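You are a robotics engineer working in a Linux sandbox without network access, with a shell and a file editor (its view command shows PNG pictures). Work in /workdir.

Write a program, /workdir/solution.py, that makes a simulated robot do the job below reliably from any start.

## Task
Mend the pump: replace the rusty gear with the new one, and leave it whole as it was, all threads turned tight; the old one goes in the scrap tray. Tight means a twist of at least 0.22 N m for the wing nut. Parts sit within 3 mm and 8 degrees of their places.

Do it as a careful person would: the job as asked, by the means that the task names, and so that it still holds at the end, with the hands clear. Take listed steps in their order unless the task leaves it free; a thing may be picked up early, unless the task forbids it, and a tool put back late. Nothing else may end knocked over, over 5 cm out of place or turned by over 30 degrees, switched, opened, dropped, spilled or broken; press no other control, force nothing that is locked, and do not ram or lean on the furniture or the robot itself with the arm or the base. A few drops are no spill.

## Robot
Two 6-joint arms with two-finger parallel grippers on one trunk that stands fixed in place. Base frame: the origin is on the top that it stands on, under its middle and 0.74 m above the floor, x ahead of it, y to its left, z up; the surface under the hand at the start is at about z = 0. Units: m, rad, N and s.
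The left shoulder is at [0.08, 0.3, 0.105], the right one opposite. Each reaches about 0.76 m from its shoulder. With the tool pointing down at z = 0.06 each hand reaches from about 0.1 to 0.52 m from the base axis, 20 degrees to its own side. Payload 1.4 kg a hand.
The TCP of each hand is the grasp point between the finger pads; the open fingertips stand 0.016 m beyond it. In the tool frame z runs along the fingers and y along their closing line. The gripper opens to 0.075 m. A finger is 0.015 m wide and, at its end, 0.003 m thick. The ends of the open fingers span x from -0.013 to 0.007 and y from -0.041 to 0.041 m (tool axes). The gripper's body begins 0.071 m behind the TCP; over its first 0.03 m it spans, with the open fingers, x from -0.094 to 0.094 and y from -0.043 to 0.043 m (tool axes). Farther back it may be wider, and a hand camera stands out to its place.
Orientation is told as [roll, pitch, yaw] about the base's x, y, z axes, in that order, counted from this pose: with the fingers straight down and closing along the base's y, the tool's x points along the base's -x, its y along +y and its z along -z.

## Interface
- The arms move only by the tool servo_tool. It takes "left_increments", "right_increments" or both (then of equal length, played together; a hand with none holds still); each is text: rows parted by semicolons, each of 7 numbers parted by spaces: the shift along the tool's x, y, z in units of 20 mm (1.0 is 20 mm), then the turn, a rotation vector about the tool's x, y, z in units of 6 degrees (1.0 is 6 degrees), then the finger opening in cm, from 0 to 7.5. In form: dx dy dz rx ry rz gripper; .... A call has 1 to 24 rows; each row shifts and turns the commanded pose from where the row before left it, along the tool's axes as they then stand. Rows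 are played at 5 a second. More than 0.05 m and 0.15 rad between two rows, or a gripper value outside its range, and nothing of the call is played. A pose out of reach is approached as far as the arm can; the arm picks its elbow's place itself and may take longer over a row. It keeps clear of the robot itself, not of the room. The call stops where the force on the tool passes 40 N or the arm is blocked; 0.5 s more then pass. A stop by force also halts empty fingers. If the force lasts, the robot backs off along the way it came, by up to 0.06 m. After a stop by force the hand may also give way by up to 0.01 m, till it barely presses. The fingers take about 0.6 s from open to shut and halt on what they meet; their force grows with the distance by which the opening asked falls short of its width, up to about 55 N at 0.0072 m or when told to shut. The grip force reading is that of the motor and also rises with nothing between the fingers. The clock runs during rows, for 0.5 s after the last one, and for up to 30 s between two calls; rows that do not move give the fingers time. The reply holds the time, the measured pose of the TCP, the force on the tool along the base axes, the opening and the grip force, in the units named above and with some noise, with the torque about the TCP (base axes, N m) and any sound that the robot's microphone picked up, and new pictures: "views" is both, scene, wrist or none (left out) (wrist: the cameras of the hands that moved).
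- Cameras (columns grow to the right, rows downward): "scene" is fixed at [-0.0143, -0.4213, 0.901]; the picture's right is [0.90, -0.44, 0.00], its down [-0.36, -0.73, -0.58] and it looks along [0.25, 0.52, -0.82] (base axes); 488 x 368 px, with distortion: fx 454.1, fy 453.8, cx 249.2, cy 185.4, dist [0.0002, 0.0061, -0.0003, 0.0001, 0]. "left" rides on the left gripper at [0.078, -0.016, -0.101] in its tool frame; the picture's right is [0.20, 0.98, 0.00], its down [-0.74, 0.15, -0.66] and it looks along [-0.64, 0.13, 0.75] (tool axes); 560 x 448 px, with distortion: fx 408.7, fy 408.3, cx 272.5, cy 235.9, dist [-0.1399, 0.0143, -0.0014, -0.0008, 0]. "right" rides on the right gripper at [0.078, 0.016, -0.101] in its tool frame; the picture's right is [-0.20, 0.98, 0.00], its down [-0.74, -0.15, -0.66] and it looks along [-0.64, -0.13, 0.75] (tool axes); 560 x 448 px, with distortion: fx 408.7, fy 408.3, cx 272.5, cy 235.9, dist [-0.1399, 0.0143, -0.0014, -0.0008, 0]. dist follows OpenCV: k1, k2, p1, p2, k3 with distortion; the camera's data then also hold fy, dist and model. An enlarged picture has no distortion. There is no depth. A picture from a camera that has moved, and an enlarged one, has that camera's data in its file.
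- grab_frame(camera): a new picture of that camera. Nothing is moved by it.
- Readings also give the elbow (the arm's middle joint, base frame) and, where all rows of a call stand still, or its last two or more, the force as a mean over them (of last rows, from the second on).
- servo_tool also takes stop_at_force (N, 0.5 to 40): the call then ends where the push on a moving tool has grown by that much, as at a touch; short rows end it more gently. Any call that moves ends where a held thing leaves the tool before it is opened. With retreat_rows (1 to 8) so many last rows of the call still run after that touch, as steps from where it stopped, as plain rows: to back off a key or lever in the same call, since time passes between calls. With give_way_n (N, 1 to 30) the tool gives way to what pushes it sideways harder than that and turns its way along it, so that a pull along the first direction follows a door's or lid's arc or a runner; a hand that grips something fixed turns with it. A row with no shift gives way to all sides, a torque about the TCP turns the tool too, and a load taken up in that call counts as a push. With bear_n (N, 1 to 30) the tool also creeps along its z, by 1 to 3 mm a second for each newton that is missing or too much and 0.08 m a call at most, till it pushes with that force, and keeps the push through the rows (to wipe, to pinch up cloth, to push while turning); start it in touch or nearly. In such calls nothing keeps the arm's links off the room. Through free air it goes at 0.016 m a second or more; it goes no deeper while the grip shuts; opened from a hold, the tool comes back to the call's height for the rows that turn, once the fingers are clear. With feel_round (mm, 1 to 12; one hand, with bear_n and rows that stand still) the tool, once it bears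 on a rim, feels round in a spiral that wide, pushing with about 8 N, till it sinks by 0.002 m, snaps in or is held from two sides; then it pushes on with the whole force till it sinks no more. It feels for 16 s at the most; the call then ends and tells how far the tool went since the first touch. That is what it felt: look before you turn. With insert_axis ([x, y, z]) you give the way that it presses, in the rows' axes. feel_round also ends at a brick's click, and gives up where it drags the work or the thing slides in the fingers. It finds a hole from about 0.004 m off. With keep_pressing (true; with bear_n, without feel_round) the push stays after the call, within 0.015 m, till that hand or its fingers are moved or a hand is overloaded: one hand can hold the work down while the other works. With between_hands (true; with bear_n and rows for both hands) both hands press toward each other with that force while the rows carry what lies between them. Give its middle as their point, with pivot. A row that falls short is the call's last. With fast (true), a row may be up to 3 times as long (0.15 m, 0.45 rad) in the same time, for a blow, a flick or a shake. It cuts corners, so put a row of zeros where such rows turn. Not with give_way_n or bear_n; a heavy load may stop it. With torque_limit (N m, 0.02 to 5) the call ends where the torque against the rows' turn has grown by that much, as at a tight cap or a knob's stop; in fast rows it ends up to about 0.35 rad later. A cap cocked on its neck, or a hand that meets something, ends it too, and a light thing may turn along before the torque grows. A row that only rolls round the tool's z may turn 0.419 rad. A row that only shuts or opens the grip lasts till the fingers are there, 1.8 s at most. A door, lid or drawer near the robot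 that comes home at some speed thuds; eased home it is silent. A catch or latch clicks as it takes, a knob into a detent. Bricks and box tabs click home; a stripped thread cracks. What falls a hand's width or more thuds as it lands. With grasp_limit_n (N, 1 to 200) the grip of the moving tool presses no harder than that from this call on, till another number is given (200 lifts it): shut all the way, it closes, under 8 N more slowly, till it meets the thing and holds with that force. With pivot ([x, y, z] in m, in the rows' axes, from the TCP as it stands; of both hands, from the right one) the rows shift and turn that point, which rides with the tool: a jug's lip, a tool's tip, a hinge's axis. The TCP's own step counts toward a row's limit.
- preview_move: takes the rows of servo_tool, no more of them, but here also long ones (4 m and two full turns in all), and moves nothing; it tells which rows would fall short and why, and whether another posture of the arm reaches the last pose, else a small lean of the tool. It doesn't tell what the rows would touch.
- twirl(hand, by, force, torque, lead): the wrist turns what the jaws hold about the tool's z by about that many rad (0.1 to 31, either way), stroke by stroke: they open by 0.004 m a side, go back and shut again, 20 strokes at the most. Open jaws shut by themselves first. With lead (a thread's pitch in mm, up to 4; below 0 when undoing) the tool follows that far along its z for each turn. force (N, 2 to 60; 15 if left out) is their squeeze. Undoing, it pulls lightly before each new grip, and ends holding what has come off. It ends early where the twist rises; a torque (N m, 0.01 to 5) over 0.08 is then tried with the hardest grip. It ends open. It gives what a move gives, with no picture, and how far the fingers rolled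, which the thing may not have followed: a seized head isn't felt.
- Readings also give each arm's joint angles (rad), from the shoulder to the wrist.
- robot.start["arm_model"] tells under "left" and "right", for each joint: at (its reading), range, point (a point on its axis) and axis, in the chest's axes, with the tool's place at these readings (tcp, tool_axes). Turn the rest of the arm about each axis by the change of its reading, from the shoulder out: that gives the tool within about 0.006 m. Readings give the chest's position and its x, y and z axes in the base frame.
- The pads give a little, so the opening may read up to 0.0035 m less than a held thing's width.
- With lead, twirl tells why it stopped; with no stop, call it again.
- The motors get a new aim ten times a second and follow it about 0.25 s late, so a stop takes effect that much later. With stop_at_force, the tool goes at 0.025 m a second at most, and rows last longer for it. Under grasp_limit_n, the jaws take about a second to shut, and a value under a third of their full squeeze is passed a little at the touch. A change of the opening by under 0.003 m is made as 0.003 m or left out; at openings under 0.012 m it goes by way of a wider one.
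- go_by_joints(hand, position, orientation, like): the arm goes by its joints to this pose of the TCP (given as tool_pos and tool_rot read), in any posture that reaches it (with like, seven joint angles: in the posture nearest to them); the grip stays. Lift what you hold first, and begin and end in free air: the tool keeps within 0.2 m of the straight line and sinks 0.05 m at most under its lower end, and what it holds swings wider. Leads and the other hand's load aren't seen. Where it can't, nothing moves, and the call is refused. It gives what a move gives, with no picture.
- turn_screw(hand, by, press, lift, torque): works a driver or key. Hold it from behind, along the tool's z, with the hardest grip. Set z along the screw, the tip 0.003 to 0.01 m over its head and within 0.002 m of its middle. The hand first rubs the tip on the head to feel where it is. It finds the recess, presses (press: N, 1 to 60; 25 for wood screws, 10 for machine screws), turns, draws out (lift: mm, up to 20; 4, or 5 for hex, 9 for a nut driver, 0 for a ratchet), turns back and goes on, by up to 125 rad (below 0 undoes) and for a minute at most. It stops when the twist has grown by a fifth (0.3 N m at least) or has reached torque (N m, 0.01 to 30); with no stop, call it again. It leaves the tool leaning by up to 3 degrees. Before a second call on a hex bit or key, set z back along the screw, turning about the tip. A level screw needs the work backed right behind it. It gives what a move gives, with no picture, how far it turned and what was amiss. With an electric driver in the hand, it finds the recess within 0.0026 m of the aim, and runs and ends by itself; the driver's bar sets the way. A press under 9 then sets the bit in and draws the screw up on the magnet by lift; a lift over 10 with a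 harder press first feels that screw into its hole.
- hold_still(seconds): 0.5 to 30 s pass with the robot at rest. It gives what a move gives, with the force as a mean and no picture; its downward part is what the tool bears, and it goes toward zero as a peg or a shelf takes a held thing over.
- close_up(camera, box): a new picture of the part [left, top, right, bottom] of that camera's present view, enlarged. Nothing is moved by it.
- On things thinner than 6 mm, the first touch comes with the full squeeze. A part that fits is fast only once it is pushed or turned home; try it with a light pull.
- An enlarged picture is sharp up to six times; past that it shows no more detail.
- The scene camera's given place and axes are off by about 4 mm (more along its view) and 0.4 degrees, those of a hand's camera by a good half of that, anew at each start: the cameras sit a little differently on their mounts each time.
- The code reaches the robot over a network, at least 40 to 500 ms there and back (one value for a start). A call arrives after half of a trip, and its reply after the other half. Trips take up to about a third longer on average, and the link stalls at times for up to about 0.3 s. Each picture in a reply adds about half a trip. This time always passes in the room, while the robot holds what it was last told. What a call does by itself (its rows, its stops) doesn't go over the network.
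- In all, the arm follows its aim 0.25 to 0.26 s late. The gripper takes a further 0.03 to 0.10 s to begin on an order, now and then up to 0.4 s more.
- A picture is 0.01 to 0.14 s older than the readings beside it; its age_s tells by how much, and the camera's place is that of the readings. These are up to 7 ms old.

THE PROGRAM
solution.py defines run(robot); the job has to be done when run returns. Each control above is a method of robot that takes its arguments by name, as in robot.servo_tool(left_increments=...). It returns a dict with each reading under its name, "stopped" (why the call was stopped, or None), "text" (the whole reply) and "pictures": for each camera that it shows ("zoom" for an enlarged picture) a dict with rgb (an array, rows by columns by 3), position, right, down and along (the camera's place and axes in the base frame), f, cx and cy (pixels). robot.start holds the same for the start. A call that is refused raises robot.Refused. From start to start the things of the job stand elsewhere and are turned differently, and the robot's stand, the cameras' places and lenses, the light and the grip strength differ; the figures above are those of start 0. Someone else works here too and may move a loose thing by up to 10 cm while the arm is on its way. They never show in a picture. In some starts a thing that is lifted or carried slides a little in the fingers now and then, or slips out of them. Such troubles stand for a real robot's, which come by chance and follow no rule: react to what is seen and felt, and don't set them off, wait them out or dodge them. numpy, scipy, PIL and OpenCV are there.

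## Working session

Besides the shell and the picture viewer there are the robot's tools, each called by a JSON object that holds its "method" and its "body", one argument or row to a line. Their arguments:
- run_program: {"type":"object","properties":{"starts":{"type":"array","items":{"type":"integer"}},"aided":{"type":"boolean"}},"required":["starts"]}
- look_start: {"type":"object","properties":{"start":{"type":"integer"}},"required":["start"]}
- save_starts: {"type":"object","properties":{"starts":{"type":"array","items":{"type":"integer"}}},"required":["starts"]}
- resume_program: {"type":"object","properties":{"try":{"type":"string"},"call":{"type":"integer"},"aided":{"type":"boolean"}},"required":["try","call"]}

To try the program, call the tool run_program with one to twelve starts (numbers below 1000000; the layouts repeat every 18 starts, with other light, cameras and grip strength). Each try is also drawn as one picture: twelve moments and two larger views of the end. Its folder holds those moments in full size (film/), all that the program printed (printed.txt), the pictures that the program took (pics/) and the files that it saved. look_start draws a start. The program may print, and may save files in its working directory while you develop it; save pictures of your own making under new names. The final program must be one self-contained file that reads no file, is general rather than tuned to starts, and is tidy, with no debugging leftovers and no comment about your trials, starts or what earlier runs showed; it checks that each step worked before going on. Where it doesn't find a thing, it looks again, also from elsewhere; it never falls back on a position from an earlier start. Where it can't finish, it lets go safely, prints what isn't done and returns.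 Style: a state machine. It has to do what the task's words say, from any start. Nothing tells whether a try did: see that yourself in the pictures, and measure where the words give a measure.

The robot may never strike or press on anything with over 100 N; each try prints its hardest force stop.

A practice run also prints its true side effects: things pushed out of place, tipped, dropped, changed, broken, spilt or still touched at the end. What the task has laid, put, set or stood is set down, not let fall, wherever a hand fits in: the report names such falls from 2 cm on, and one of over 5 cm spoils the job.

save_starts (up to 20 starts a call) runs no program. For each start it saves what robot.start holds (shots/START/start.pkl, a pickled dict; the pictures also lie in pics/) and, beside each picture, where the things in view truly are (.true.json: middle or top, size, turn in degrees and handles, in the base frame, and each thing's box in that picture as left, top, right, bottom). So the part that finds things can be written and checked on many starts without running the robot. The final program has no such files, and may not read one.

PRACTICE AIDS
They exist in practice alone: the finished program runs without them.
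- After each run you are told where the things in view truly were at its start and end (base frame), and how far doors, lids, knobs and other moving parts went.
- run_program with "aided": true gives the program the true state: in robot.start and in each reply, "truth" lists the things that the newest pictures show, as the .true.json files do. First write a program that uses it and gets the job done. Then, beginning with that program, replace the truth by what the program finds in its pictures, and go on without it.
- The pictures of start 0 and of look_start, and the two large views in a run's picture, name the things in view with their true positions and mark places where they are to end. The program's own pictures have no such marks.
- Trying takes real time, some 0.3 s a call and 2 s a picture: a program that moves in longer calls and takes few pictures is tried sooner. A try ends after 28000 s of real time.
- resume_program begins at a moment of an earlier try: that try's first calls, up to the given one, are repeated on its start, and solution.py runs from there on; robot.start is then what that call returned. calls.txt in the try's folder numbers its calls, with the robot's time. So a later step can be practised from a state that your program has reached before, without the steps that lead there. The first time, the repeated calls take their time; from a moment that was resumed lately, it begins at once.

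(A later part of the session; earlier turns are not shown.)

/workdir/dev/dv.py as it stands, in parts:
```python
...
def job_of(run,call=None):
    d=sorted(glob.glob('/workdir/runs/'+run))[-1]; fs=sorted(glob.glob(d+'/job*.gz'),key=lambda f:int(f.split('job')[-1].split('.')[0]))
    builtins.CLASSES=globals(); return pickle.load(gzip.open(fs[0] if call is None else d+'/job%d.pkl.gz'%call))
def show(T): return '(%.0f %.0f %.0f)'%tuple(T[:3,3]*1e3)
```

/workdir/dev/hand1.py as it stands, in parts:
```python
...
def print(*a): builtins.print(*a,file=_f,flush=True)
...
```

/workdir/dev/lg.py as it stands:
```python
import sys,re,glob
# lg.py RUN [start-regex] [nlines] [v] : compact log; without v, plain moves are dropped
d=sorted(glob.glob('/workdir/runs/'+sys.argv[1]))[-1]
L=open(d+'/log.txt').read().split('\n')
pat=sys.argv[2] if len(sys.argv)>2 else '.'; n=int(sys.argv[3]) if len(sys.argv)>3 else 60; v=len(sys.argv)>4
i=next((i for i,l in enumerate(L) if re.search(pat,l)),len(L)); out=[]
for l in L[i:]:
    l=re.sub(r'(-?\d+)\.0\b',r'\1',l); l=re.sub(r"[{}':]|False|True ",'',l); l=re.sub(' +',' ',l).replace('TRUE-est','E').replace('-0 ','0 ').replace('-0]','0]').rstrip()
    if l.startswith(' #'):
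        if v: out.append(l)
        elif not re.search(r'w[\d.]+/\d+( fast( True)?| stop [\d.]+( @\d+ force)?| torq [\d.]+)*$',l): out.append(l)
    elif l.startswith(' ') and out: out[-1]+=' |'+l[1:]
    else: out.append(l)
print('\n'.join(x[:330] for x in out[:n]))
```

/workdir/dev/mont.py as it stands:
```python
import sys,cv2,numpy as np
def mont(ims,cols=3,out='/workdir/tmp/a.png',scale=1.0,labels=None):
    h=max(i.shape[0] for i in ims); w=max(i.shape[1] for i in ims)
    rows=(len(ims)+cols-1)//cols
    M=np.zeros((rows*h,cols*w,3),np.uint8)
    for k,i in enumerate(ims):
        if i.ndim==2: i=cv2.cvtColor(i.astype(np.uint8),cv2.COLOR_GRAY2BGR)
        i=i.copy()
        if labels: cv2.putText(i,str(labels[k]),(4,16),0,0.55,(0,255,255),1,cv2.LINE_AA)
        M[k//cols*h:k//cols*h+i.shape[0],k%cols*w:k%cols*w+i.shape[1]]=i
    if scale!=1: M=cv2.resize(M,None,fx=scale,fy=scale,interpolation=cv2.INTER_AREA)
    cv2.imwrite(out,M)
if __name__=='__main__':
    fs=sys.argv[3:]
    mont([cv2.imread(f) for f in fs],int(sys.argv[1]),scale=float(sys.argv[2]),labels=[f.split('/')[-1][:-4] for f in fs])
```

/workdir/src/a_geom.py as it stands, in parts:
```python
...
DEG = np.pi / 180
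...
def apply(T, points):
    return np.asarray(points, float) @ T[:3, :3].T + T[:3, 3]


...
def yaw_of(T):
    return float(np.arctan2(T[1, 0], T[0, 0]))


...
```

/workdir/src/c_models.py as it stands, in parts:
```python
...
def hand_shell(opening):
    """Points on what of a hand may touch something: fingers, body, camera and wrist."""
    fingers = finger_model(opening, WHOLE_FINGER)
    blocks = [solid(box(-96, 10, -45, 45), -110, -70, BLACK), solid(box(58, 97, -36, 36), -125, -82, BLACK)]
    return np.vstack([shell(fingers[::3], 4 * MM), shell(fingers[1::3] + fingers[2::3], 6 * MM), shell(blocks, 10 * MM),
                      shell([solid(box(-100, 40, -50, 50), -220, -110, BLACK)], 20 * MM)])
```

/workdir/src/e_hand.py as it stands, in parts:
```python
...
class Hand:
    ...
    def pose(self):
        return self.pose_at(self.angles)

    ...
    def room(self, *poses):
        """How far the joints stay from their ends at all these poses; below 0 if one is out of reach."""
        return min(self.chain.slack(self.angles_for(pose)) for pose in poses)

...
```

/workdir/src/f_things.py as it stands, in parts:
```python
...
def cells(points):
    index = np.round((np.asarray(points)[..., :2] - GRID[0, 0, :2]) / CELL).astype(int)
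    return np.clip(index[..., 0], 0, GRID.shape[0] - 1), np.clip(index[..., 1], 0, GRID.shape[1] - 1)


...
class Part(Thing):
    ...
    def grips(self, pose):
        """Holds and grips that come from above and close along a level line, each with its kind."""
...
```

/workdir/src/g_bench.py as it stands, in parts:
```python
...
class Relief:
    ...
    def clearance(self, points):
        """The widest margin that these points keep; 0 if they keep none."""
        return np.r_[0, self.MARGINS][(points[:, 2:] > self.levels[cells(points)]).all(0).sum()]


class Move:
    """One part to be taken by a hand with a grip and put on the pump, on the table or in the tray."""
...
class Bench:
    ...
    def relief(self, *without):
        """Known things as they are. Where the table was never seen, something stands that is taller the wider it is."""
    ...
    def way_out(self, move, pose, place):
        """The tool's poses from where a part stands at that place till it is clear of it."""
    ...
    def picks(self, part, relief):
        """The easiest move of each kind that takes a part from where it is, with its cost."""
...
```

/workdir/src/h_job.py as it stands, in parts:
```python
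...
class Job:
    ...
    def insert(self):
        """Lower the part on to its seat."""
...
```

```bash
cd /workdir && head -c 29000 src/h_job.py
```

```text
# ---------------------------------------------------------------- the job

OUTLOOKS = [(45, 0.22, 0.26, 88, 24), (-15, 0.22, 0.21, 88, 12), (15, 0.18, 0.2, -22, 12), (-30, 0.18, 0.2, -66, 12),
            (-45, 0.14, 0.2, -88, 24)]
PARKED = (30, 0.17, 0.18, 0, 5)
THREAD, TIGHT = 7.5 * MM, 0.34


class Setback(Exception):
    """A step did not work; the text says how."""


def screwed(pose, angle):
    """A nut's pose after it is turned so far on its thread."""
    return pose @ flat(0, 0, PITCH * angle / (2 * np.pi), angle)


class Job:
    """The state machine. A state is a method that does one step, checks it and returns the next state."""

    def __init__(self, robot):
        self.robot = robot
        self.hands = [Hand(robot, side) for side in ('right', 'left')]
        self.bench = Bench(self.hands)
        self.move = self.part = self.hand = self.sought = None
        self.setbacks, self.doubted = collections.Counter(), []
        self.given_up, self.last_tries = False, 4

    def run(self):
        state, budget = self.survey, 400
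        while state:
            budget -= 1
            self.given_up |= budget < 0
            try:
                state = state()
            except (Setback, self.robot.Refused) as setback:
                state = self.weigh(setback)

    def weigh(self, setback):
        """The state that follows a setback."""
        print(f'{self.part.name if self.part else "pump"}: {setback}')
        self.setbacks[self.part] += 1
        self.given_up |= self.setbacks[self.part] > 8
        if self.given_up:
            self.last_tries -= 1
            if self.last_tries < 0:
                return self.abandon if self.last_tries == -1 else self.report
        return self.recover

    # ---- motions and looks

    @property
    def holding(self):
        return self.part is not None and self.part.place == 'hand'

    def gripped(self):
        return abs(self.hand.width - self.move.hold.thickness + MM) < 3.5 * MM

    def check(self, stopped=None):
        """After a motion: it ran to its end, and a part that was in the hand still is."""
        if self.holding:
            self.part.pose = self.hand.pose @ inv(self.move.grip)
            if not self.gripped():
                raise Setback('it slipped out of the fingers')
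        if stopped:
            raise Setback(stopped)

    def swing(self, hand, posture, look=True):
        """Go between postures that lie high over the table."""
        hand.regain()
        self.check(hand.play([(angles, 0) for angles in hand.sweep(hand.aimed, posture)], look))

    def travel(self, hand, pose, opening=None, look=True):
        """Go clear of everything to a pose, or as near to it as the arm reaches."""
        hand.regain()
        points = hand_shell(round(max(hand.width, opening or 0) + 2 * MM, 3))
        if self.holding and hand is self.hand:
            points = np.vstack([points, apply(inv(self.move.grip), self.part.shell)])
        end = hand.within_reach(pose)
        way = end is not None and Route(hand, self.bench.relief(), points).rows(hand.angles_for(end))
        if not way:
            raise Setback('the hand has no clear way')
        self.check(hand.play([(angles, opening) for angles in way], look))

    def park(self, hand):
        if norm(hand.aimed - hand.posture(*PARKED)) > 0.15:
            self.travel(hand, hand.pose_at(hand.posture(*PARKED)), 0, look=False)

    def scene(self):
        return View(self.robot.grab_frame(camera='scene')['pictures']['scene'])

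    def look_round(self):
        """Both hands look over the table and at the pump. Gives their views."""
        pump, shots, seen = self.bench.pump, [], 0
        for hand in self.hands:
            outward = np.sign(hand.chain.base[1]) / DEG
            self.swing(hand, hand.posture(hand.chain.bearing(hand.read[:3, 3]) * outward, 0.22, 0.19, 0, 11), look=False)
            for outlook in OUTLOOKS:
                self.swing(hand, hand.posture(*outlook))
                shots.append((hand, hand.snapshot()))
            if pump.pose is None:
                found = pump.seek([hand.view(shot) for hand, shot in shots], [], doubt=spread((15, 15, 10), (4, 4, 8)))
                pump.pose = None if found is None else pump.resting(found)
            if pump.pose is not None:
                bearing, reach = hand.chain.bearing(pump.pose[:3, 3]) * outward, norm(pump.pose[:3, 3] - hand.chain.base)
                for aside, back, *rest in ((0, 0.06, 0.2, 0, 15), (8, 0.04, 0.19, -50, 20), (-8, 0.04, 0.19, 50, 20),
                                           (0, 0.1, 0.17, 0, 5)):
                    posture = hand.posture(bearing + aside, min(reach - back, 0.33), *rest)
                    if hand.chain.slack(posture) > 0:
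                        self.swing(hand, posture)
                        seen += self.bench.sight(hand)
                        shots.append((hand, hand.snapshot()))
            self.swing(hand, hand.withdrawn(hand.aimed, 0.18, 0.18), look=False)
            self.swing(hand, hand.posture(*PARKED), look=False)
        if seen < 2:
            raise Setback('the hands do not see the pump')
        views = [hand.view(shot) for hand, shot in shots]
        for view in views:
            self.bench.note_table(view)
        return views

    def sight(self):
        seen = self.bench.sight(self.hand)
        self.check()
        return seen

    def regard(self, span):
        """Look at the part of the move where it should be, and set its pose right; tells whether it is there."""
        part, bench, before = self.part, self.bench, self.part.pose
        if part.place == 'pump':
            if not self.sight():
                raise Setback('the hand does not see the pump')
            fit = bench.spot_on_pump(part, self.hand.view())
            if fit.holds:
                rise, angle = (fit.pose - before)[2, 3], wrap(yaw_of(fit.pose) - yaw_of(before), part.period or 1)
                part.pose = before @ flat(0, 0, rise * (abs(rise) > 2.5 * MM), angle * part.spins)
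        else:
            floor, turns = 4 * MM * (part.place == 'tray'), np.array([0, -12, 12] if part.period else [0]) * DEG
            fit = part.spot(self.hand.view(), part.resting(before, floor), bench.bodies(part), span, turns)
            part.pose = fit.pose if fit.holds else before
        if part.round and not lies(part.pose):
            self.move.grip = flat(0, 0, 0, yaw_of(before) - yaw_of(part.pose)) @ self.move.grip
        return fit.holds

    def regard_in_hand(self):
        """Measure how the part sits between the fingers, where it may have slid."""
        part, move, hand = self.part, self.move, self.hand
        view, pose, axes = hand.view(), hand.pose @ inv(move.grip), hand.pose[:3, :3]
        model, others, pivot = part.model_at(pose), self.bench.bodies(part), apply(move.grip, move.hold.touch)
        spin = spread(0, (0, 0, 6 * part.spins), pose[:3, :3])
        snug = max((refine(view, model, pose @ flat(0, 0, 0, angle * DEG), spread((1, 0.4, 1), (0.5, 0.8, 0.5), axes) + spin,
                           pivot, others, (6, 4, 2.5, 2.5)) for angle in ((0, -14, 14) if part.spins else (0,))),
                   key=lambda fit: fit.score)
        tipped = [nudged(snug.pose, np.r_[0, 0, 0, axes[:, 1] * angle * DEG], apply(snug.pose, pivot)) for angle in range(-16, 17, 4)]
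        starts = sorted((slide(view, model, start, 10 * MM, others, pivot, axes.T[[0, 2]]) for start in tipped), key=lambda found: -found[1])
        loose = max((refine(view, model, start, spread((4, 0.4, 4), (0.5, 8, 0.5), axes) + spin, pivot, others, prior=snug.pose)
                     for start, _ in starts[:2]), key=lambda fit: fit.score)
        fit = loose if loose.score > snug.score + 0.07 else snug
        if fit.holds:
            move.grip = inv(fit.pose) @ hand.pose
        self.check()

    def rise(self, height, force=10):
        """Draw straight up, as far as the arm reaches; tells whether nothing held it back."""
        end = self.hand.within_reach(shifted(self.hand.goal, UP * height), inward=0)
        return end is not None and self.hand.press(end, force) < 6 * MM

    def let_go(self):
        """Open the fingers and lift them off the part."""
        hand, part = self.hand, self.part
        hand.bear(0)
        hand.grip(max(self.move.hold.opening, hand.width))
        top = apply(part.pose, part.shell)[:, 2].max() if part.pose is not None else 30 * MM
        height = np.clip(top + 12 * MM - apply(hand.pose, hand_shell(WIDE))[:, 2].min(), 25 * MM, 50 * MM)
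        end = hand.within_reach(shifted(hand.goal, UP * height))
        self.check(end is not None and hand.move(end, stride=8 * MM, look=True))

    # ---- turning a nut

    def swivel(self):
        """How far the hand is turned from the middle of its stroke."""
        return wrap(heading(self.hand.goal) - self.hand.chain.bearing(self.part.pose[:3, 3]))

    def stroke(self, end, stride, push=0.0, rest=0, **options):
        """Turn the held nut till the hand is swivelled so far; tells whether the twist stopped it."""
        nut, hand, start = self.part, self.hand, self.swivel()
        angles = np.linspace(0, end - start, int(abs(end - start) / stride) + 2)[1:]
        steps = hand.steps(shifted(screwed(nut.pose, angle), -UP * push) @ self.move.grip for angle in angles)
        stopped = hand.play(steps + [(None, None)] * rest, **options)
        nut.pose = screwed(nut.pose, self.swivel() - start)
        if (stopped and 'torque' not in stopped) or not self.gripped():
            raise Setback(stopped or 'the fingers lost their hold')
        return bool(stopped)

    def regrip(self, way, look=False):
        """Let go of the nut, swivel the hand by half a turn and take hold again."""
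        nut, hand, move = self.part, self.hand, self.move
        poses = [nut.pose @ flat(0, 0, 0, way * angle) @ move.grip for angle in np.linspace(0, np.pi, 10)[1:]]
        steps = [(None, move.hold.opening)] * 2 + hand.steps(poses)
        nut.pose = nut.pose @ flat(0, 0, 0, np.pi)
        if look:
            self.check(hand.play(steps, look, fast=True))
            self.sight()
            hand.settle(poses[-1], 1.2 * MM)
        self.check(hand.play(([] if look else steps + [(None, None)]) + [(None, move.hold.shut)] * 2, fast=True))
        if not self.gripped():
            raise Setback('the fingers missed it')

    def comes_off(self):
        """Try the held nut with a light pull; if it stays, stop pulling."""
        hand, here, low = self.hand, self.hand.goal, self.hand.pose[2, 3]
        hand.press(shifted(here, UP * 10 * MM), 4)
        if not self.gripped():
            raise Setback('the fingers lost their hold')
        if hand.pose[2, 3] - low > 6 * MM:
            return True
        self.check(hand.move(here))
        return False

    # ---- the states

    def survey(self):
        """Find the pump, set the arms right by it, and see what else is on the table."""
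        bench = self.bench
        scene = self.scene()
        found = bench.pump.seek([scene], [])
        bench.pump.pose = None if found is None or self.setbacks[None] % 2 else bench.pump.resting(found)
        views = self.look_round()
        for part in (bench.old, *bench.stack):
            part.pose = bench.seat(part)
        bench.find_leaflet([scene, self.scene()])
        for thing in (bench.tray, bench.new):
            bench.find(thing, views)
        return self.choose

    def steps_left(self):
        """What is still to be done, in order: each a part and where it is to go."""
        bench, steps = self.bench, []
        if bench.old.place == 'pump':
            if bench.new.pose is not None and lies(bench.new.pose):
                steps.append((bench.new, 'pump'))
            steps += [(part, 'table') for part in reversed(bench.stack) if part.place == 'pump']
        if bench.old.place != 'tray':
            steps.append((bench.old, 'tray'))
        for part in (bench.new, *bench.stack):
            if part.place != 'pump':
                steps.append((part, 'pump'))
            elif part in bench.nuts and part not in bench.tight:
                steps.append((part, 'tight'))
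            elif bench.proud(part):
                steps.append((part, 'table'))
        return steps

    def choose(self):
        """Plan the next move."""
        steps, bench = self.steps_left(), self.bench
        if self.given_up or not steps:
            return self.finish
        self.part, place = steps[0]
        for thing in bench.parts + [bench.tray] * (bench.old.place != 'tray'):
            if thing.pose is None:
                self.part, self.sought = self.part if thing is bench.tray else thing, thing
                return self.search
        move = bench.plan(self.part, place)
        if move is None:
            self.move = None
            raise Setback('no hand can move it')
        self.move, self.hand = move, move.hand
        return self.approach

    def search(self):
        """Look for something that is not where it was: round that place first, then everywhere."""
        thing, bench, hand = self.sought, self.bench, self.hand
        found = self.carry if self.holding else self.choose
        if thing.last_pose is not None and hand is not None:
            place = thing.last_pose[:3, 3] * (1, 1, 0)
            for yaw in hand.chain.bearing(place) + np.array([0, 60, -60]) * DEG:
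                self.travel(hand, hand.facing(place, yaw, 0.16), None if self.holding else 0)
                self.sight()
                if bench.find(thing, [hand.view()], self.doubted):
                    return found
        if self.holding:
            self.move.place = 'table'
            return self.carry
        for hand in self.hands:
            self.park(hand)
        if bench.find(thing, self.look_round(), self.doubted) or bench.find(thing, [self.scene()], self.doubted):
            return found
        self.doubted = []
        raise Setback(f'the {thing.name} is nowhere to be seen')

    def miss(self, thing):
        """Note that a thing is not where it was thought to be; gives the state that looks for it."""
        self.sought, thing.last_pose, thing.pose = thing, thing.pose, None
        if thing is not self.bench.tray:
            thing.place = 'table'
        raise Setback(f'the {thing.name} is not where it was')

    def approach(self):
        """Bring the open hand over the part, looking at it on the way."""
        part, move, planned = self.part, self.move, self.part.pose
        for hand in self.hands:
            if hand is not self.hand:
                self.park(hand)
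        for span in [11 * MM] if part.place == 'pump' else [22 * MM, 11 * MM]:
            pose = shifted(part.pose @ move.grip, UP * 30 * MM)
            if span > 20 * MM:
                pose = self.hand.facing(apply(part.pose @ move.grip, move.hold.touch), heading(pose), 0.095)
            self.travel(self.hand, pose, move.hold.opening)
            if not self.regard(span) and (part.place != 'pump' or self.setbacks[part]):
                self.miss(part)
            if norm((part.pose - planned)[:3, 3]) > 12 * MM:
                return self.choose
        return self.take

    def take(self):
        """Go down round the part and shut the fingers on it."""
        part, move, hand = self.part, self.move, self.hand
        above = hand.within_reach(shifted(part.pose @ move.grip, UP * 30 * MM))
        if above is not None:
            hand.settle(above, 1.5 * MM)
        if hand.press(part.pose @ move.grip, 8) > 7 * MM:
            raise Setback('the fingers met something on the way down')
        hand.settle(part.pose @ move.grip, 1.5 * MM)
        if not self.regard(6 * MM) and part.place != 'pump' and self.setbacks[part] % 2 == 0:
            raise Setback('it is not seen between the fingers')
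        hand.settle(part.pose @ move.grip)
        self.check(hand.grip(move.hold.shut))
        if not self.gripped():
            raise Setback('the fingers missed it')
        if part.place == 'pump' and part in self.bench.nuts:
            return self.tighten if move.place == 'tight' else self.unscrew
        if part is self.bench.old and part.place == 'pump':
            self.bench.mesh = yaw_of(part.pose)
        move.grip = move.hold.squared(inv(part.pose) @ hand.pose)
        return self.lift

    def unscrew(self):
        nut = self.part
        for count in range(20):
            if self.swivel() < np.pi / 2:
                self.stroke(np.pi / 2, 0.3 if count > 1 else 0.135, fast=count > 1)
            if (nut.pose - nut.seat)[2, 3] > THREAD - 0.3 * PITCH and self.comes_off():
                nut.pose = self.hand.pose @ inv(self.move.grip)
                return self.lift
            self.regrip(-1, look=count == 0)
        raise Setback('it does not come off')

    def lift(self):
        part = self.part
        clear = self.bench.way_out(self.move, part.pose, part.place)[-1]
        part.place = 'hand'
        self.bench.tight.discard(part)
        self.hand.bear(part.sag)
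        self.check(self.hand.move(clear, stride=4 * MM, look=True))
        self.regard_in_hand()
        return self.carry

    def carry(self):
        """Bring the part over where it is to go."""
        part, move, hand, bench = self.part, self.move, self.hand, self.bench
        if move.place == 'tray' and bench.tray.pose is None:
            self.sought = bench.tray
            return self.search
        relief = bench.relief(part)
        if self.given_up or not bench.aim(move, relief):
            move.place = 'table'
            if not bench.aim(move, relief):
                raise Setback('there is no room to put it down')
        over = bench.way_out(move, move.goal, move.place)[-1]
        if move.place == 'pump' and part in (bench.plate, bench.cover):
            across = bench.pump.pose[:3, 1]
            self.travel(hand, shifted(over, across * np.sign(across @ (hand.chain.base - over[:3, 3])) * 75 * MM))
            if not self.sight():
                raise Setback('the hand does not see the pump')
        self.travel(hand, over)
        if move.place == 'tray':
            fit = bench.tray.spot(hand.view(), bench.tray.resting(bench.tray.pose), bench.bodies(bench.tray), 20 * MM)
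            if not fit.holds:
                self.miss(bench.tray)
            moved, bench.tray.pose = norm((fit.pose - bench.tray.pose)[:3, 3]), fit.pose
            if moved > 8 * MM:
                return self.carry
        return self.insert if move.place == 'pump' else self.set_down

    def set_down(self):
        part, move, hand = self.part, self.move, self.hand
        self.regard_in_hand()
        hand.settle(shifted(move.goal, UP * 25 * MM) @ move.grip, 2 * MM)
        short = hand.press(shifted(move.goal, -UP * 12 * MM) @ move.grip, 4)
        self.check()
        if short > 20 * MM:
            self.bench.free &= np.linalg.norm(GRID - move.goal[:3, 3], axis=-1) > 30 * MM
            raise Setback('something is in the way of putting it down')
        return self.release

    def line_up(self, height):
        """Hold the part true over its seat, at that height."""
        part, move, hand = self.part, self.move, self.hand
        for _ in range(2):
            self.sight()
            self.regard_in_hand()
            if part is self.bench.new:
                move.goal = frame(move.goal[:3, 3], about_z(self.bench.meshing(yaw_of(move.goal))))
            pose = shifted(move.goal, UP * (height - move.goal[2, 3])) @ move.grip
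            eased = hand.within_reach(pose, 10, 0, ROOM / 2)
            hand.settle(pose if eased is None else eased, 0.6 * MM, 4)
        self.check()

    def work_in(self):
        """The part bears on a rim or a tooth: twist it or feel round till it sinks."""
        part, hand = self.part, self.hand
        if part is self.bench.new:
            here, centre, high = hand.goal, part.pose[:3, 3], part.pose[2, 3]
            self.check(hand.play(hand.steps(nudged(here, np.r_[-UP * 5 * MM, UP * 18 * DEG * np.sin(phase)], centre)
                                            for phase in np.linspace(0, 2 * np.pi, 23))))
            if high - part.pose[2, 3] > 3 * MM:
                return
        hand.grip(None, bear_n=10, feel_round=5, insert_axis=[float(x) for x in -hand.aim[2, :3]])
        self.check()

    def insert(self):
        """Lower the part on to its seat."""
        part, move, hand = self.part, self.move, self.hand
        self.line_up(part.entry + 6 * MM)
        if part in self.bench.nuts:
            return self.start_thread
        for _ in range(4):
            short = hand.press(shifted(move.goal, -UP * 6 * MM) @ move.grip, 6)
            self.check()
            if short < 9 * MM:
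                return self.release
            self.work_in()
        raise Setback('it does not go down to its seat')

    def start_thread(self):
        """Set the nut on its stud, and turn it under a light push till it holds."""
        nut, move, hand = self.part, self.move, self.hand
        hand.press(shifted(move.goal, UP * (THREAD - 5 * MM)) @ move.grip, 4)
        self.check()
        if self.setbacks[nut] % 2:
            self.work_in()
        rest = flat(*move.goal[:2, 3], move.goal[2, 3] + THREAD, yaw_of(move.goal))
        move.grip = shifted(move.grip, UP * (nut.pose - rest)[2, 3])
        nut.pose = rest
        self.stroke(-np.pi / 2, 0.135, push=4 * MM)
        threaded = nut.pose
        hand.relax()
        if self.comes_off():
            raise Setback('the thread did not take')
        move.goal = threaded
        return self.release

    def tighten(self):
        """Run the nut down, then turn on in small steps till the twist exceeds that of the idle strokes by enough."""
        nut, hand, idle = self.part, self.hand, [0.07]
        for count in range(44):
            near = (nut.pose - nut.seat)[2, 3] < 2 * PITCH
            if self.swivel() <= -1.4:
                self.regrip(1, look=count < 2)
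            elif self.stroke(-np.pi / 2, 0.135 if near else 0.3, fast=not near, torque_limit=0.15 if near else 0.25):
                twists = [0.0]
                while self.swivel() > -105 * DEG and len(twists) < 18:
                    self.stroke(self.swivel() - 3 * DEG, 0.1, rest=3)
                    twists.append(hand.torque[2])
                    if np.mean(twists[-2:]) > min(np.median(idle), 0.15) + TIGHT:
                        self.bench.tight.add(nut)
                        self.move.goal = frame(self.bench.seat(nut)[:3, 3], nut.pose[:3, :3])
                        return self.release
            else:
                idle.append(hand.torque[2])
        raise Setback('it does not come tight')

    def release(self):
        """Let go of the part where it rests, and see that it stays there."""
        part, move, hand = self.part, self.move, self.hand
        hand.bear(0)
        hand.relax()
        self.check()
        on_pump = move.place in ('pump', 'tight')
        part.pose, part.place = (move.goal, 'pump') if on_pump else (part.pose, move.place)
        self.let_go()
        if not self.regard(8 * MM) and not (part.place == 'tray' and self.bench.shows_scrap(hand.view())):
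            self.miss(part)
        self.doubted = []
        return self.choose

    def recover(self):
        """Get clear after a setback, and go on from how things stand."""
        if self.part is None:
            return self.report if self.given_up else self.survey
        if self.move is None or self.move.part is not self.part:
            return self.choose
        part = self.part
        if self.holding and not self.gripped():
            part.place, part.last_pose, part.pose = 'table', part.pose, None
        if self.holding:
            on_pump = self.move.place == 'pump' and norm((part.pose - self.bench.seat(part))[:2, 3]) < 10 * MM
            self.rise(max((part.clear + 3 * MM if on_pump else 50 * MM) - part.pose[2, 3], 3 * MM))
            self.check()
            if self.setbacks[part] % 3 == 2:
                self.move.place = 'table'
            return self.carry
        self.let_go()
        return self.choose

    def abandon(self):
        """Nothing else works: lower what is held on to whatever lies under it, and let go."""
        if self.holding:
            self.hand.press(shifted(self.hand.goal, -UP * (self.part.pose[2, 3] + 5 * MM)), 4)
            self.hand.relax()
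            self.part.place = 'table'
        if self.move is not None:
            self.let_go()
        return self.report

    def finish(self):
        for hand in self.hands:
            self.park(hand)
        return self.report

    def report(self):
        left = [f'{part.name} {"tight" if place == "tight" else "to the " + place}' for part, place in self.steps_left()]
        print('Not done: ' + ', '.join(left) if left else 'The pump is mended, and the rusty gear is in the scrap tray.')


def run(robot):
    Job(robot).run()
```

```bash
cd /workdir && ls runs | tail -14; cat dev/dv.py dev/ed.py; for s in 73 77 85; do d=$(ls -d runs/016*_$s 2>/dev/null || ls -d runs/016*$s*); echo $d; ls $d; cat $d/printed.txt | head -20; done
```

```text
015_start67
015_start71
016_start72
016_start73
016_start74
016_start75
016_start77
016_start78
016_start79
016_start80
016_start81
016_start83
016_start85
016_start87
import pickle, sys, json, glob, time
for _f in sorted(glob.glob('/workdir/src/[a-y]_*.py')): exec(compile(open(_f).read(),_f,'exec'))
sys.path.insert(0,'/workdir/dev')
from mont import mont
np.set_printoptions(precision=4, suppress=True, linewidth=170)
def overlay(view,bodies,s=1,box=None,cols=((0,255,0),(255,0,255),(0,255,255),(255,255,0)),clip=True):
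    im=cv2.resize(view.rgb[:,:,::-1],None,fx=s,fy=s,interpolation=cv2.INTER_CUBIC)
    for k,(m,p) in enumerate(bodies):
        o=Outline(view,m,p,bodies[:k]+bodies[k+1:],most=3000,clip=clip)
        for u in o.at(p): cv2.circle(im,tuple(np.round(((u+.5)*s-.5)*16).astype(int)),10,cols[k%len(cols)],-1,cv2.LINE_AA,4)
    if box is not None: im=im[max(0,int(box[1]*s)):int(box[3]*s),max(0,int(box[0]*s)):int(box[2]*s)]
    return im
from scipy.spatial import cKDTree
def calibrate(items,d,free,iters=5,reach=(6,4,3,2.5,2.5),dprior=3.0,verbose=True):
    """items: dicts view, build(d)->model, pose, doubt, pivot, group (shared correction in the model's outer frame), others"""
    d=dict(d); n=len(free)
    for it in items: it.setdefault('prior',it['pose'].copy())
    for k in range(iters):
        rc=reach[min(k,len(reach)-1)]
        groups={}
        for i,it in enumerate(items): groups.setdefault(it.get('group',i),len(groups))
        N=n+6*len(groups); A=np.zeros((N,N)); b=np.zeros(N); tot=[]; done=set()
        for i,it in enumerate(items):
            v,pose=it['view'],it['pose']; ot=it.get('others',())
            o=Outline(v,it['build'](d),pose,ot,most=5000)
            if len(o)<8: continue
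            off,w=o.matches(pose,rc); here=o.at(pose); c=apply(pose,it['pivot'])
            J=np.zeros((len(o),N)); g=n+6*groups[it.get('group',i)]
            for j,st in enumerate(np.eye(6)*1e-5): J[:,g+j]=((o.at(nudged(pose,st,c))-here)*o.normals).sum(1)/1e-5
            key=np.c_[here,o.normals[:,0]**2*8,o.normals[:,0]*o.normals[:,1]*16,o.owner*50,o.points*1500]
            for j,f in enumerate(free):
                e=dict(d); e[f]+=.15; o2=Outline(v,it['build'](e),pose,ot,most=5000); h2=o2.at(pose)
                dist,ix=cKDTree(np.c_[h2,o2.normals[:,0]**2*8,o2.normals[:,0]*o2.normals[:,1]*16,o2.owner*50,o2.points*1500]).query(key)
                nn=unit(o.normals+o2.normals[ix]*np.sign((o.normals*o2.normals[ix]).sum(1))[:,None])
                x=((h2[ix]-here)*nn).sum(1)/.15; J[:,j]=np.where((dist<6)&(np.abs(x)<8),x,0)
            w=w/(1+(off/(.35*rc))**2)**2/4
            A+=J.T@(J*w[:,None]); b+=J.T@(w*off); tot.append((o.scores([pose],.8)[0],np.sqrt((w*off**2).sum()/w.sum())))
            if g not in done:
                done.add(g); S=np.diag(1/np.array(it['doubt'])**2); A[g:g+6,g:g+6]+=S
                b[g:g+6]+=S@np.r_[apply(it['prior'],it['pivot'])-c,gap(pose,it['prior'])[3:]]
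        A[:n,:n]+=np.eye(n)/dprior**2; A+=np.eye(N)*1e-9
        x=np.linalg.solve(A,b)
        for j,f in enumerate(free): d[f]+=np.clip(x[j],-3,3)
        for i,it in enumerate(items):
            g=n+6*groups[it.get('group',i)]; it['pose']=nudged(it['pose'],x[g:g+6],apply(it['pose'],it['pivot']))
        if verbose: print(k,np.mean(tot,0))
    sd=np.sqrt(np.diag(np.linalg.inv(A))[:n])
    print({f:'%.2f+-%.2f'%(d[f],s) for f,s in zip(free,sd)})
    return d
def readT(r,h): return frame(r[h+'_tool_pos'],Rotation.from_euler('xyz',r[h+'_tool_rot']).as_matrix()@FINGERS_DOWN)
class Fake:
    def __init__(s,start): s.start=start
_START=pickle.load(open('/workdir/shots/1/start.pkl','rb'))
def load(run):
    d=sorted(glob.glob('/workdir/runs/'+run))[-1]; L=pickle.load(open(d+'/log.pkl','rb'))
    return [e for e in L if 'picture' in e], L[-1]
def ev(e):
    p=dict(e['picture']); p['rgb']=cv2.imdecode(p['rgb'],1); v=View(p); v.pose=e['pose']@e['mount']; v.hidden[int(.83*v.height):]=True; hide(v,finger_model(e['width']),e['pose'],4); return v
_H=[]
def bench_of(e):
    if not _H: _H.extend(Hand(Fake(_START),s) for s in ('right','left'))
    B=Bench(_H)
    for t,(pose,place) in zip((B.pump,B.tray,*B.parts),e['things']):
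        t.pose=pose
        if place: t.place=place
    return B
def crop(v,im,X,half,s):
    u=v.project(np.array(X)); x,y=int(np.clip(u[0],half,v.width-half)),int(np.clip(u[1],half,v.height-half))
    return im[int((y-half)*s):int((y+half)*s),int((x-half)*s):int((x+half)*s)]
def pair(v,model,pose,X,half=90,s=2):
    return [crop(v,cv2.resize(v.rgb[:,:,::-1],None,fx=s,fy=s,interpolation=cv2.INTER_CUBIC),X,half,s),crop(v,overlay(v,[(model,pose)],s),X,half,s)]

import builtins,gzip
def job_of(run,call=None):
    d=sorted(glob.glob('/workdir/runs/'+run))[-1]; fs=sorted(glob.glob(d+'/job*.gz'),key=lambda f:int(f.split('job')[-1].split('.')[0]))
    builtins.CLASSES=globals(); return pickle.load(gzip.open(fs[0] if call is None else d+'/job%d.pkl.gz'%call))
def show(T): return '(%.0f %.0f %.0f)'%tuple(T[:3,3]*1e3)

def sub(p,*pairs):
    p='/workdir/src/'+p if '/' not in p else p
    s=open(p).read()
    for a,b in pairs:
        assert a in s,(p,a)
        s=s.replace(a,b)
    open(p,'w').write(s)
def cut(p,a,b,new):
    p='/workdir/src/'+p if '/' not in p else p
    s=open(p).read(); i=s.index(a); j=s.index(b,i); open(p,'w').write(s[:i]+new+s[j:])
runs/016_start73
calls.txt
film
film.png
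job128.pkl.gz
job286.pkl.gz
log.pkl
log.txt
pics
printed.txt
solution.py
washer: the hand does not see the pump
washer: no hand can move it
washer: no hand can move it
washer: no hand can move it
washer: no hand can move it
washer: no hand can move it
washer: no hand can move it
washer: no hand can move it
washer: no hand can move it
washer: no hand can move it
Not done: washer to the pump, washer to the pump, wing nut to the pump, wing nut to the pump
runs/016_start77
calls.txt
film
film.png
job233.pkl.gz
log.pkl
log.txt
pics
printed.txt
solution.py
wear plate: no hand can move it
wear plate: no hand can move it
wear plate: no hand can move it
wear plate: no hand can move it
wear plate: no hand can move it
wear plate: no hand can move it
wear plate: no hand can move it
wear plate: no hand can move it
wear plate: no hand can move it
Not done: wear plate to the pump, cover to the pump, washer to the pump, washer to the pump, wing nut to the pump, wing nut to the pump
runs/016_start85
calls.txt
film
film.png
job193.pkl.gz
job284.pkl.gz
log.pkl
log.txt
pics
printed.txt
solution.py
rusty gear: stopped in row 7 (left hand): the force on the tool passed its limit at 42 N (the readings are from after the stop); the commanded pose is now the measured one
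washer: no hand can move it
washer: no hand can move it
washer: no hand can move it
washer: no hand can move it
washer: no hand can move it
washer: no hand can move it
washer: no hand can move it
washer: no hand can move it
washer: no hand can move it
Not done: washer to the pump, washer to the pump, wing nut to the pump, wing nut to the pump
```

```bash
cd /workdir && cat > tmp/f1.py <<'EOF'
import sys; sys.path.insert(0,'/workdir/dev')
exec(open('/workdir/dev/dv.py').read())
ims=[]
for run,call in (('016_start73',286),('016_start77',233),('016_start85',284)):
    j=job_of(run,call); B=j.bench; part=j.part
    print(run,part.name,[(p.name,p.place,show(p.pose),round(yaw_of(p.pose)/DEG)) for p in B.parts if p.place!='pump'], show(B.pump.pose),yaw_of(B.pump.pose)/DEG)
    rel=B.relief(part); picks=B.picks(part,rel); print('picks',len(picks),[(round(c,2),m.hand.side) for c,m in picks][:8])
    for hand in B.hands:
        out=[]
        for kind,hold,grip in part.grips(part.pose):
            m=Move(part,hand,hold,grip); poses=B.way_out(m,part.pose,part.place)
            out.append((round(hand.room(*poses),2),rel.clearance(apply(poses[0],hand_shell(hold.opening)))))
        print(hand.side,max(out),[o for o in out if o[0]>0.05][:10], sum(o[1]>0 for o in out))
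    h=rel.levels[...,0]; im=cv2.applyColorMap((np.clip(h/0.15,0,1)*255).astype(np.uint8),cv2.COLORMAP_JET)
    c=cells(part.pose[:3,3]); cv2.circle(im,(int(c[1]),int(c[0])),4,(255,255,255),1)
    ims.append(np.ascontiguousarray(im[::-1,::-1][20:320,30:530]))
cv2.imwrite('tmp/a.png',np.vstack(ims))
EOF
python3 tmp/f1.py
```

```text
016_start73 washer [('rusty gear', 'tray', '(403 -162 3)', -176), ('washer', 'table', '(303 281 -1)', -63), ('washer', 'table', '(225 137 -0)', -66), ('wing nut', 'table', '(361 261 -1)', -26), ('wing nut', 'table', '(240 79 1)', -102)] (337 117 0) -89.7456163350221
picks 0 []
right (-1.0, np.float64(0.0)) [] 0
left (0.73, np.float64(0.0)) [(0.55, np.float64(0.0)), (0.57, np.float64(0.0)), (0.59, np.float64(0.0)), (0.61, np.float64(0.0)), (0.63, np.float64(0.0)), (0.65, np.float64(0.0)), (0.67, np.float64(0.0)), (0.69, np.float64(0.0)), (0.5, np.float64(0.0)), (0.46, np.float64(0.0))] 0
016_start77 wear plate [('rusty gear', 'tray', '(356 -140 2)', 2), ('wear plate', 'table', '(279 420 -2)', 28), ('cover', 'table', '(278 302 -2)', 0), ('washer', 'table', '(201 120 1)', 179), ('washer', 'table', '(199 -58 -1)', -116), ('wing nut', 'table', '(280 222 0)', -1), ('wing nut', 'table', '(181 0 1)', -86)] (286 77 0) -89.6100223246547
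picks 0 []
right (-1.0, np.float64(0.0)) [] 0
left (0.74, np.float64(0.0)) [(0.49, np.float64(0.0)), (0.54, np.float64(0.0)), (0.59, np.float64(0.0)), (0.64, np.float64(0.0)), (0.69, np.float64(0.0)), (0.74, np.float64(0.0)), (0.67, np.float64(0.0)), (0.59, np.float64(0.0)), (0.41, np.float64(0.0)), (0.32, np.float64(0.0))] 0
016_start85 washer [('rusty gear', 'tray', '(250 -116 5)', -48), ('washer', 'table', '(299 181 -1)', -4), ('washer', 'table', '(200 79 0)', -174), ('wing nut', 'table', '(359 200 0)', 142), ('wing nut', 'table', '(181 19 -0)', -130)] (322 60 0) -134.3585333091086
picks 0 []
right (0.68, np.float64(0.0)) [(0.33, np.float64(0.0)), (0.31, np.float64(0.0)), (0.51, np.float64(0.0)), (0.41, np.float64(0.0)), (0.62, np.float64(0.0)), (0.46, np.float64(0.0)), (0.68, np.float64(0.0)), (0.46, np.float64(0.0)), (0.68, np.float64(0.0)), (0.42, np.float64(0.0))] 0
left (0.8, np.float64(0.0)) [(0.54, np.float64(0.0)), (0.59, np.float64(0.0)), (0.64, np.float64(0.0)), (0.69, np.float64(0.0)), (0.74, np.float64(0.0)), (0.79, np.float64(0.0)), (0.73, np.float64(0.0)), (0.65, np.float64(0.0)), (0.46, np.float64(0.0)), (0.37, np.float64(0.0))] 0
```

View /workdir/tmp/a.png

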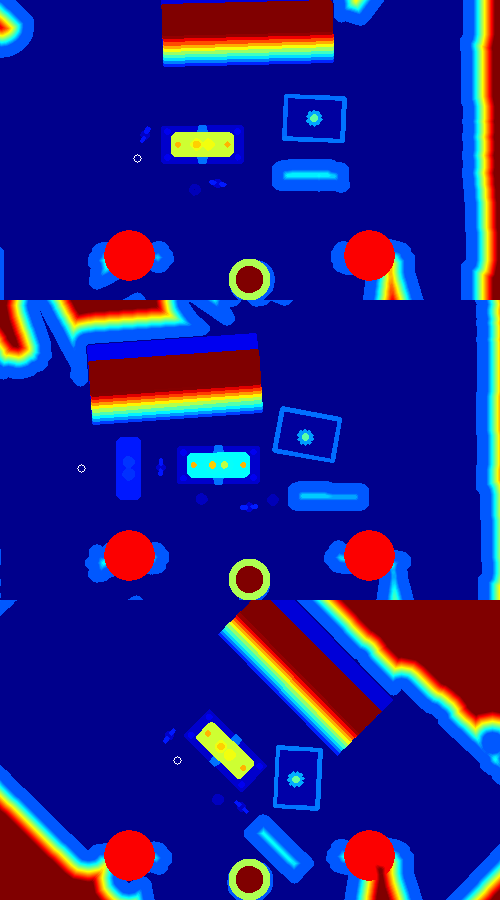

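```bash
cd /workdir && for s in 78 79 87; do d=runs/016_start$s; ls $d | grep job | tr '\n' ' '; echo; uniq -c $d/printed.txt; done; python3 dev/lg.py 016_start78 'WEIGH' 45
```

```text
job194.pkl.gz job270.pkl.gz job273.pkl.gz 
      2 wear plate: it slipped out of the fingers
      7 wear plate: no hand can move it
      1 Not done: wear plate to the pump, cover to the pump, washer to the pump, washer to the pump, wing nut to the pump, wing nut to the pump
job117.pkl.gz job323.pkl.gz job326.pkl.gz 
      2 wing nut: it slipped out of the fingers
      7 wing nut: no hand can move it
      1 Not done: wing nut to the pump, wing nut to the pump
job232.pkl.gz job255.pkl.gz job295.pkl.gz job299.pkl.gz 
      1 new gear: it slipped out of the fingers
      1 wear plate: it slipped out of the fingers
      1 washer: it slipped out of the fingers
      8 washer: no hand can move it
      1 Not done: washer to the pump, washer to the pump, wing nut to the pump, wing nut to the pump
WEIGH wear plate table E[0.3 0.8 -64.5] dy0 tilt0/0 it slipped out of the fingers
RECOVER wear plate table E[0.3 0.8 -64.5] dy0 tilt0/0
CHOOSE wear plate table E[0.3 0.8 -64.5] dy0 tilt0/0
SEARCH wear plate table E[0.3 0.8 -64.5] dy0 tilt0/0 |sight 0.42/700 [-0.6 -1 -0.1 -0.1 0.2 -0.2] |onpump wear plate 0.61/385 [-0.1 -0.6 0 0.1 0.1 -0.1]
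CHOOSE wear plate table E[0 0 0] dy0 tilt0/0
APPROACH wear plate table E[0 0 0] dy0 tilt0/0 |sight 0.50/525 [0.9 0.6 -1 0.2 -0.2 0.3] |onpump wear plate 0.50/279 [0 0 0 -0.3 0 -0.1]
TAKE wear plate table E[0 0 0] dy0 tilt0/0 |sight 0.49/497 [0.3 0.1 0.2 0 0 0] |onpump wear plate 0.49/285 [0.1 0 -0.2 -0.3 -0.1 -0.1]
LIFT wear plate table E[0 0 0] dy0 tilt0/0 |inhand 0.41/327 0.41/324 [0.6 0 -0.1 0.1 -0.4 -0.1] E[0.4 -1.2 -0.5] dy0 tilt1/1
CARRY wear plate table E[0.4 -1.2 -0.5] dy0 tilt1/1
SET_DOWN wear plate table E[1.1 -0.8 0.9] dy0 tilt1/0 |inhand 0.50/325 0.49/325 [-0.1 0 -0.1 0 0.6 -0.2] E[1 -0.8 0.8] dy0 tilt1/0
RELEASE wear plate table E[1 -1.4 1.3] dy0 tilt0/0 |spot wear plate 0.60/346 [-0.2 0.2 -0.4 0.1 0.5 0]
CHOOSE wear plate table E[1.6 -1.7 0.4] dy0 tilt0/0
APPROACH rusty gear tray |sight 0.57/633 [1.2 -1.2 -0.5 0 -0.2 -0.1] |onpump rusty gear 0.49/209 [0.1 -0.1 -0.1 0 0 18]
TAKE rusty gear tray E[0 0 0.1] dy0 tilt0/0 |sight 0.54/506 [0.7 -0.6 -0.4 -0.1 0.1 0] |onpump rusty gear 0.42/147 [0.2 -0.1 -0.2 0.1 0 18.5]
LIFT rusty gear tray E[0 0 0.1] dy0 tilt0/0 |inhand 0.45/250 0.46/255 [-0.3 0.3 0.8 -0.1 -0.4 0.3] E[-0.3 -0.5 0] dy0 tilt0/1
CARRY rusty gear tray E[-0.3 -0.5 0] dy0 tilt0/1 |spot scrap tray 0.62/110 [-4.2 1.8 -1.4 -0.5 0.4 1.7]
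SET_DOWN rusty gear tray E[1.3 2.2 0.9] dy0 tilt0/0 |inhand 0.51/253 0.52/254 [-0.7 -0.4 0.8 0.1 -0.5 -0.1] E[0.6 2.2 1.4] dy-1 tilt0/0
RELEASE rusty gear tray E[1.2 0.3 2.6] dy0 tilt0/0 |spot rusty gear 0.49/335 [0.2 -0.6 -1.9 -0.2 -0.5 -0.6]
CHOOSE rusty gear tray E[1.2 0.8 2.4] dy1 tilt0/1
APPROACH new gear pump E[0 -0.7 0.3] dy0 tilt0/0 |spot new gear 0.38/207 [0.3 0 0.4 0.1 -0.1 0.3] |spot new gear 0.38/207 [-0.1 -0.3 0.6 0 0 -0.4]
TAKE new gear pump E[-0.1 -0.3 -0.1] dy0 tilt0/0 |spot new gear 0.41/173 [0.7 0.2 0.9 -0.2 0.1 0]
LIFT new gear pump E[-0.8 -0.6 -0.4] dy0 tilt0/0 |inhand 0.39/149 0.41/148 [0.1 0 -0.1 0 0 0.2] E[-0.7 -1.1 -1] dy0 tilt1/1
CARRY new gear pump E[-0.7 -1.1 -1] dy0 tilt1/1
INSERT new gear pump E[0.4 0.7 -0.3] dy0 tilt0/0 |sight 0.45/579 [0.4 0 -1.3 0.1 0 0.1] |inhand 0.36/151 0.37/153 [0 0 -0.1 -0.1 -0.1 -0.4] E[0.1 0.6 0.9] dy0 tilt0/0 |sight 0.45/665 [-0.3 0 -0.9 0.1 0 0] |inhand 0.52/122 0.52/122 [0 0 -0.2 0 -0.1 0.1] E[0 -0.3 0.6] dy0 tilt0/0
RELEASE new gear pump E[-0.8 -0.2 0.9] dy-1 tilt0/0 |sight 0.47/656 [0 -0.1 -1.1 0 0 -0.1] |onpump new gear 0.56/147 [0.3 0.1 0.1 -0.1 0 16.7]
CHOOSE new gear pump E[0 0 0.1] dy1 tilt0/0
APPROACH wear plate pump E[1.6 -1.7 0.4] dy0 tilt0/0 |spot wear plate 0.60/390 [-1.3 1 0.6 0.1 0.8 -0.1] |spot wear plate 0.60/340 [0.8 -0.8 -0.9 0 0.7 0.2]
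TAKE wear plate pump E[2 -1.9 0.9] dy0 tilt0/1 |spot wear plate 0.59/371 [-0.3 -0.6 -1.1 0 0.4 -0.2]
LIFT wear plate pump E[2.2 -1.2 1] dy0 tilt0/0 |inhand 0.55/331 0.54/330 [-0.8 0 0.4 0 0.2 -0.1] E[3.1 -2 0.2] dy0 tilt0/0
CARRY wear plate pump E[3.1 -2 0.2] dy0 tilt0/0
 #270 l t711 n27 [292.4 159.9 161.7] y-66.6 t3.6 lag[-2.5 2.3 4.4] F[0.3 -0.1 -1.7] Tz0.07 w49/49 @18 the held thing left the tool
WEIGH wear plate pump E[-36 14.3 -136.1] dy-14 tilt167/1 it slipped out of the fingers
RECOVER wear plate pump E[-36 14.3 -136.1] dy-14 tilt167/1
CHOOSE wear plate pump E[-34 14.3 -138.1] dy-17 tilt172/1
SEARCH wear plate pump E[-34 14.3 -138.1] dy-17 tilt172/1 |sight 0.54/700 [-0.3 -0.5 1 -0.4 -0.1 -0.1] |seek wear plate [258.5 172.1 2.5] y97.1 t0.5 1.2s
CHOOSE wear plate pump E[0.8 0.4 2.5] dy0 tilt172/0
WEIGH wear plate E[0.8 0.4 2.5] dy0 tilt172/0 no hand can move it
RECOVER wear plate E[0.8 0.4 2.5] dy0 tilt172/0
CHOOSE wear plate E[0.8 0.4 2.5] dy0 tilt172/0
WEIGH wear plate E[0.8 0.4 2.5] dy0 tilt172/0 no hand can move it
RECOVER wear plate E[0.8 0.4 2.5] dy0 tilt172/0
CHOOSE wear plate E[0.8 0.4 2.5] dy0 tilt172/0
WEIGH wear plate E[0.8 0.4 2.5] dy0 tilt172/0 no hand can move it
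RECOVER wear plate E[0.8 0.4 2.5] dy0 tilt172/0
CHOOSE wear plate E[0.8 0.4 2.5] dy0 tilt172/0
```

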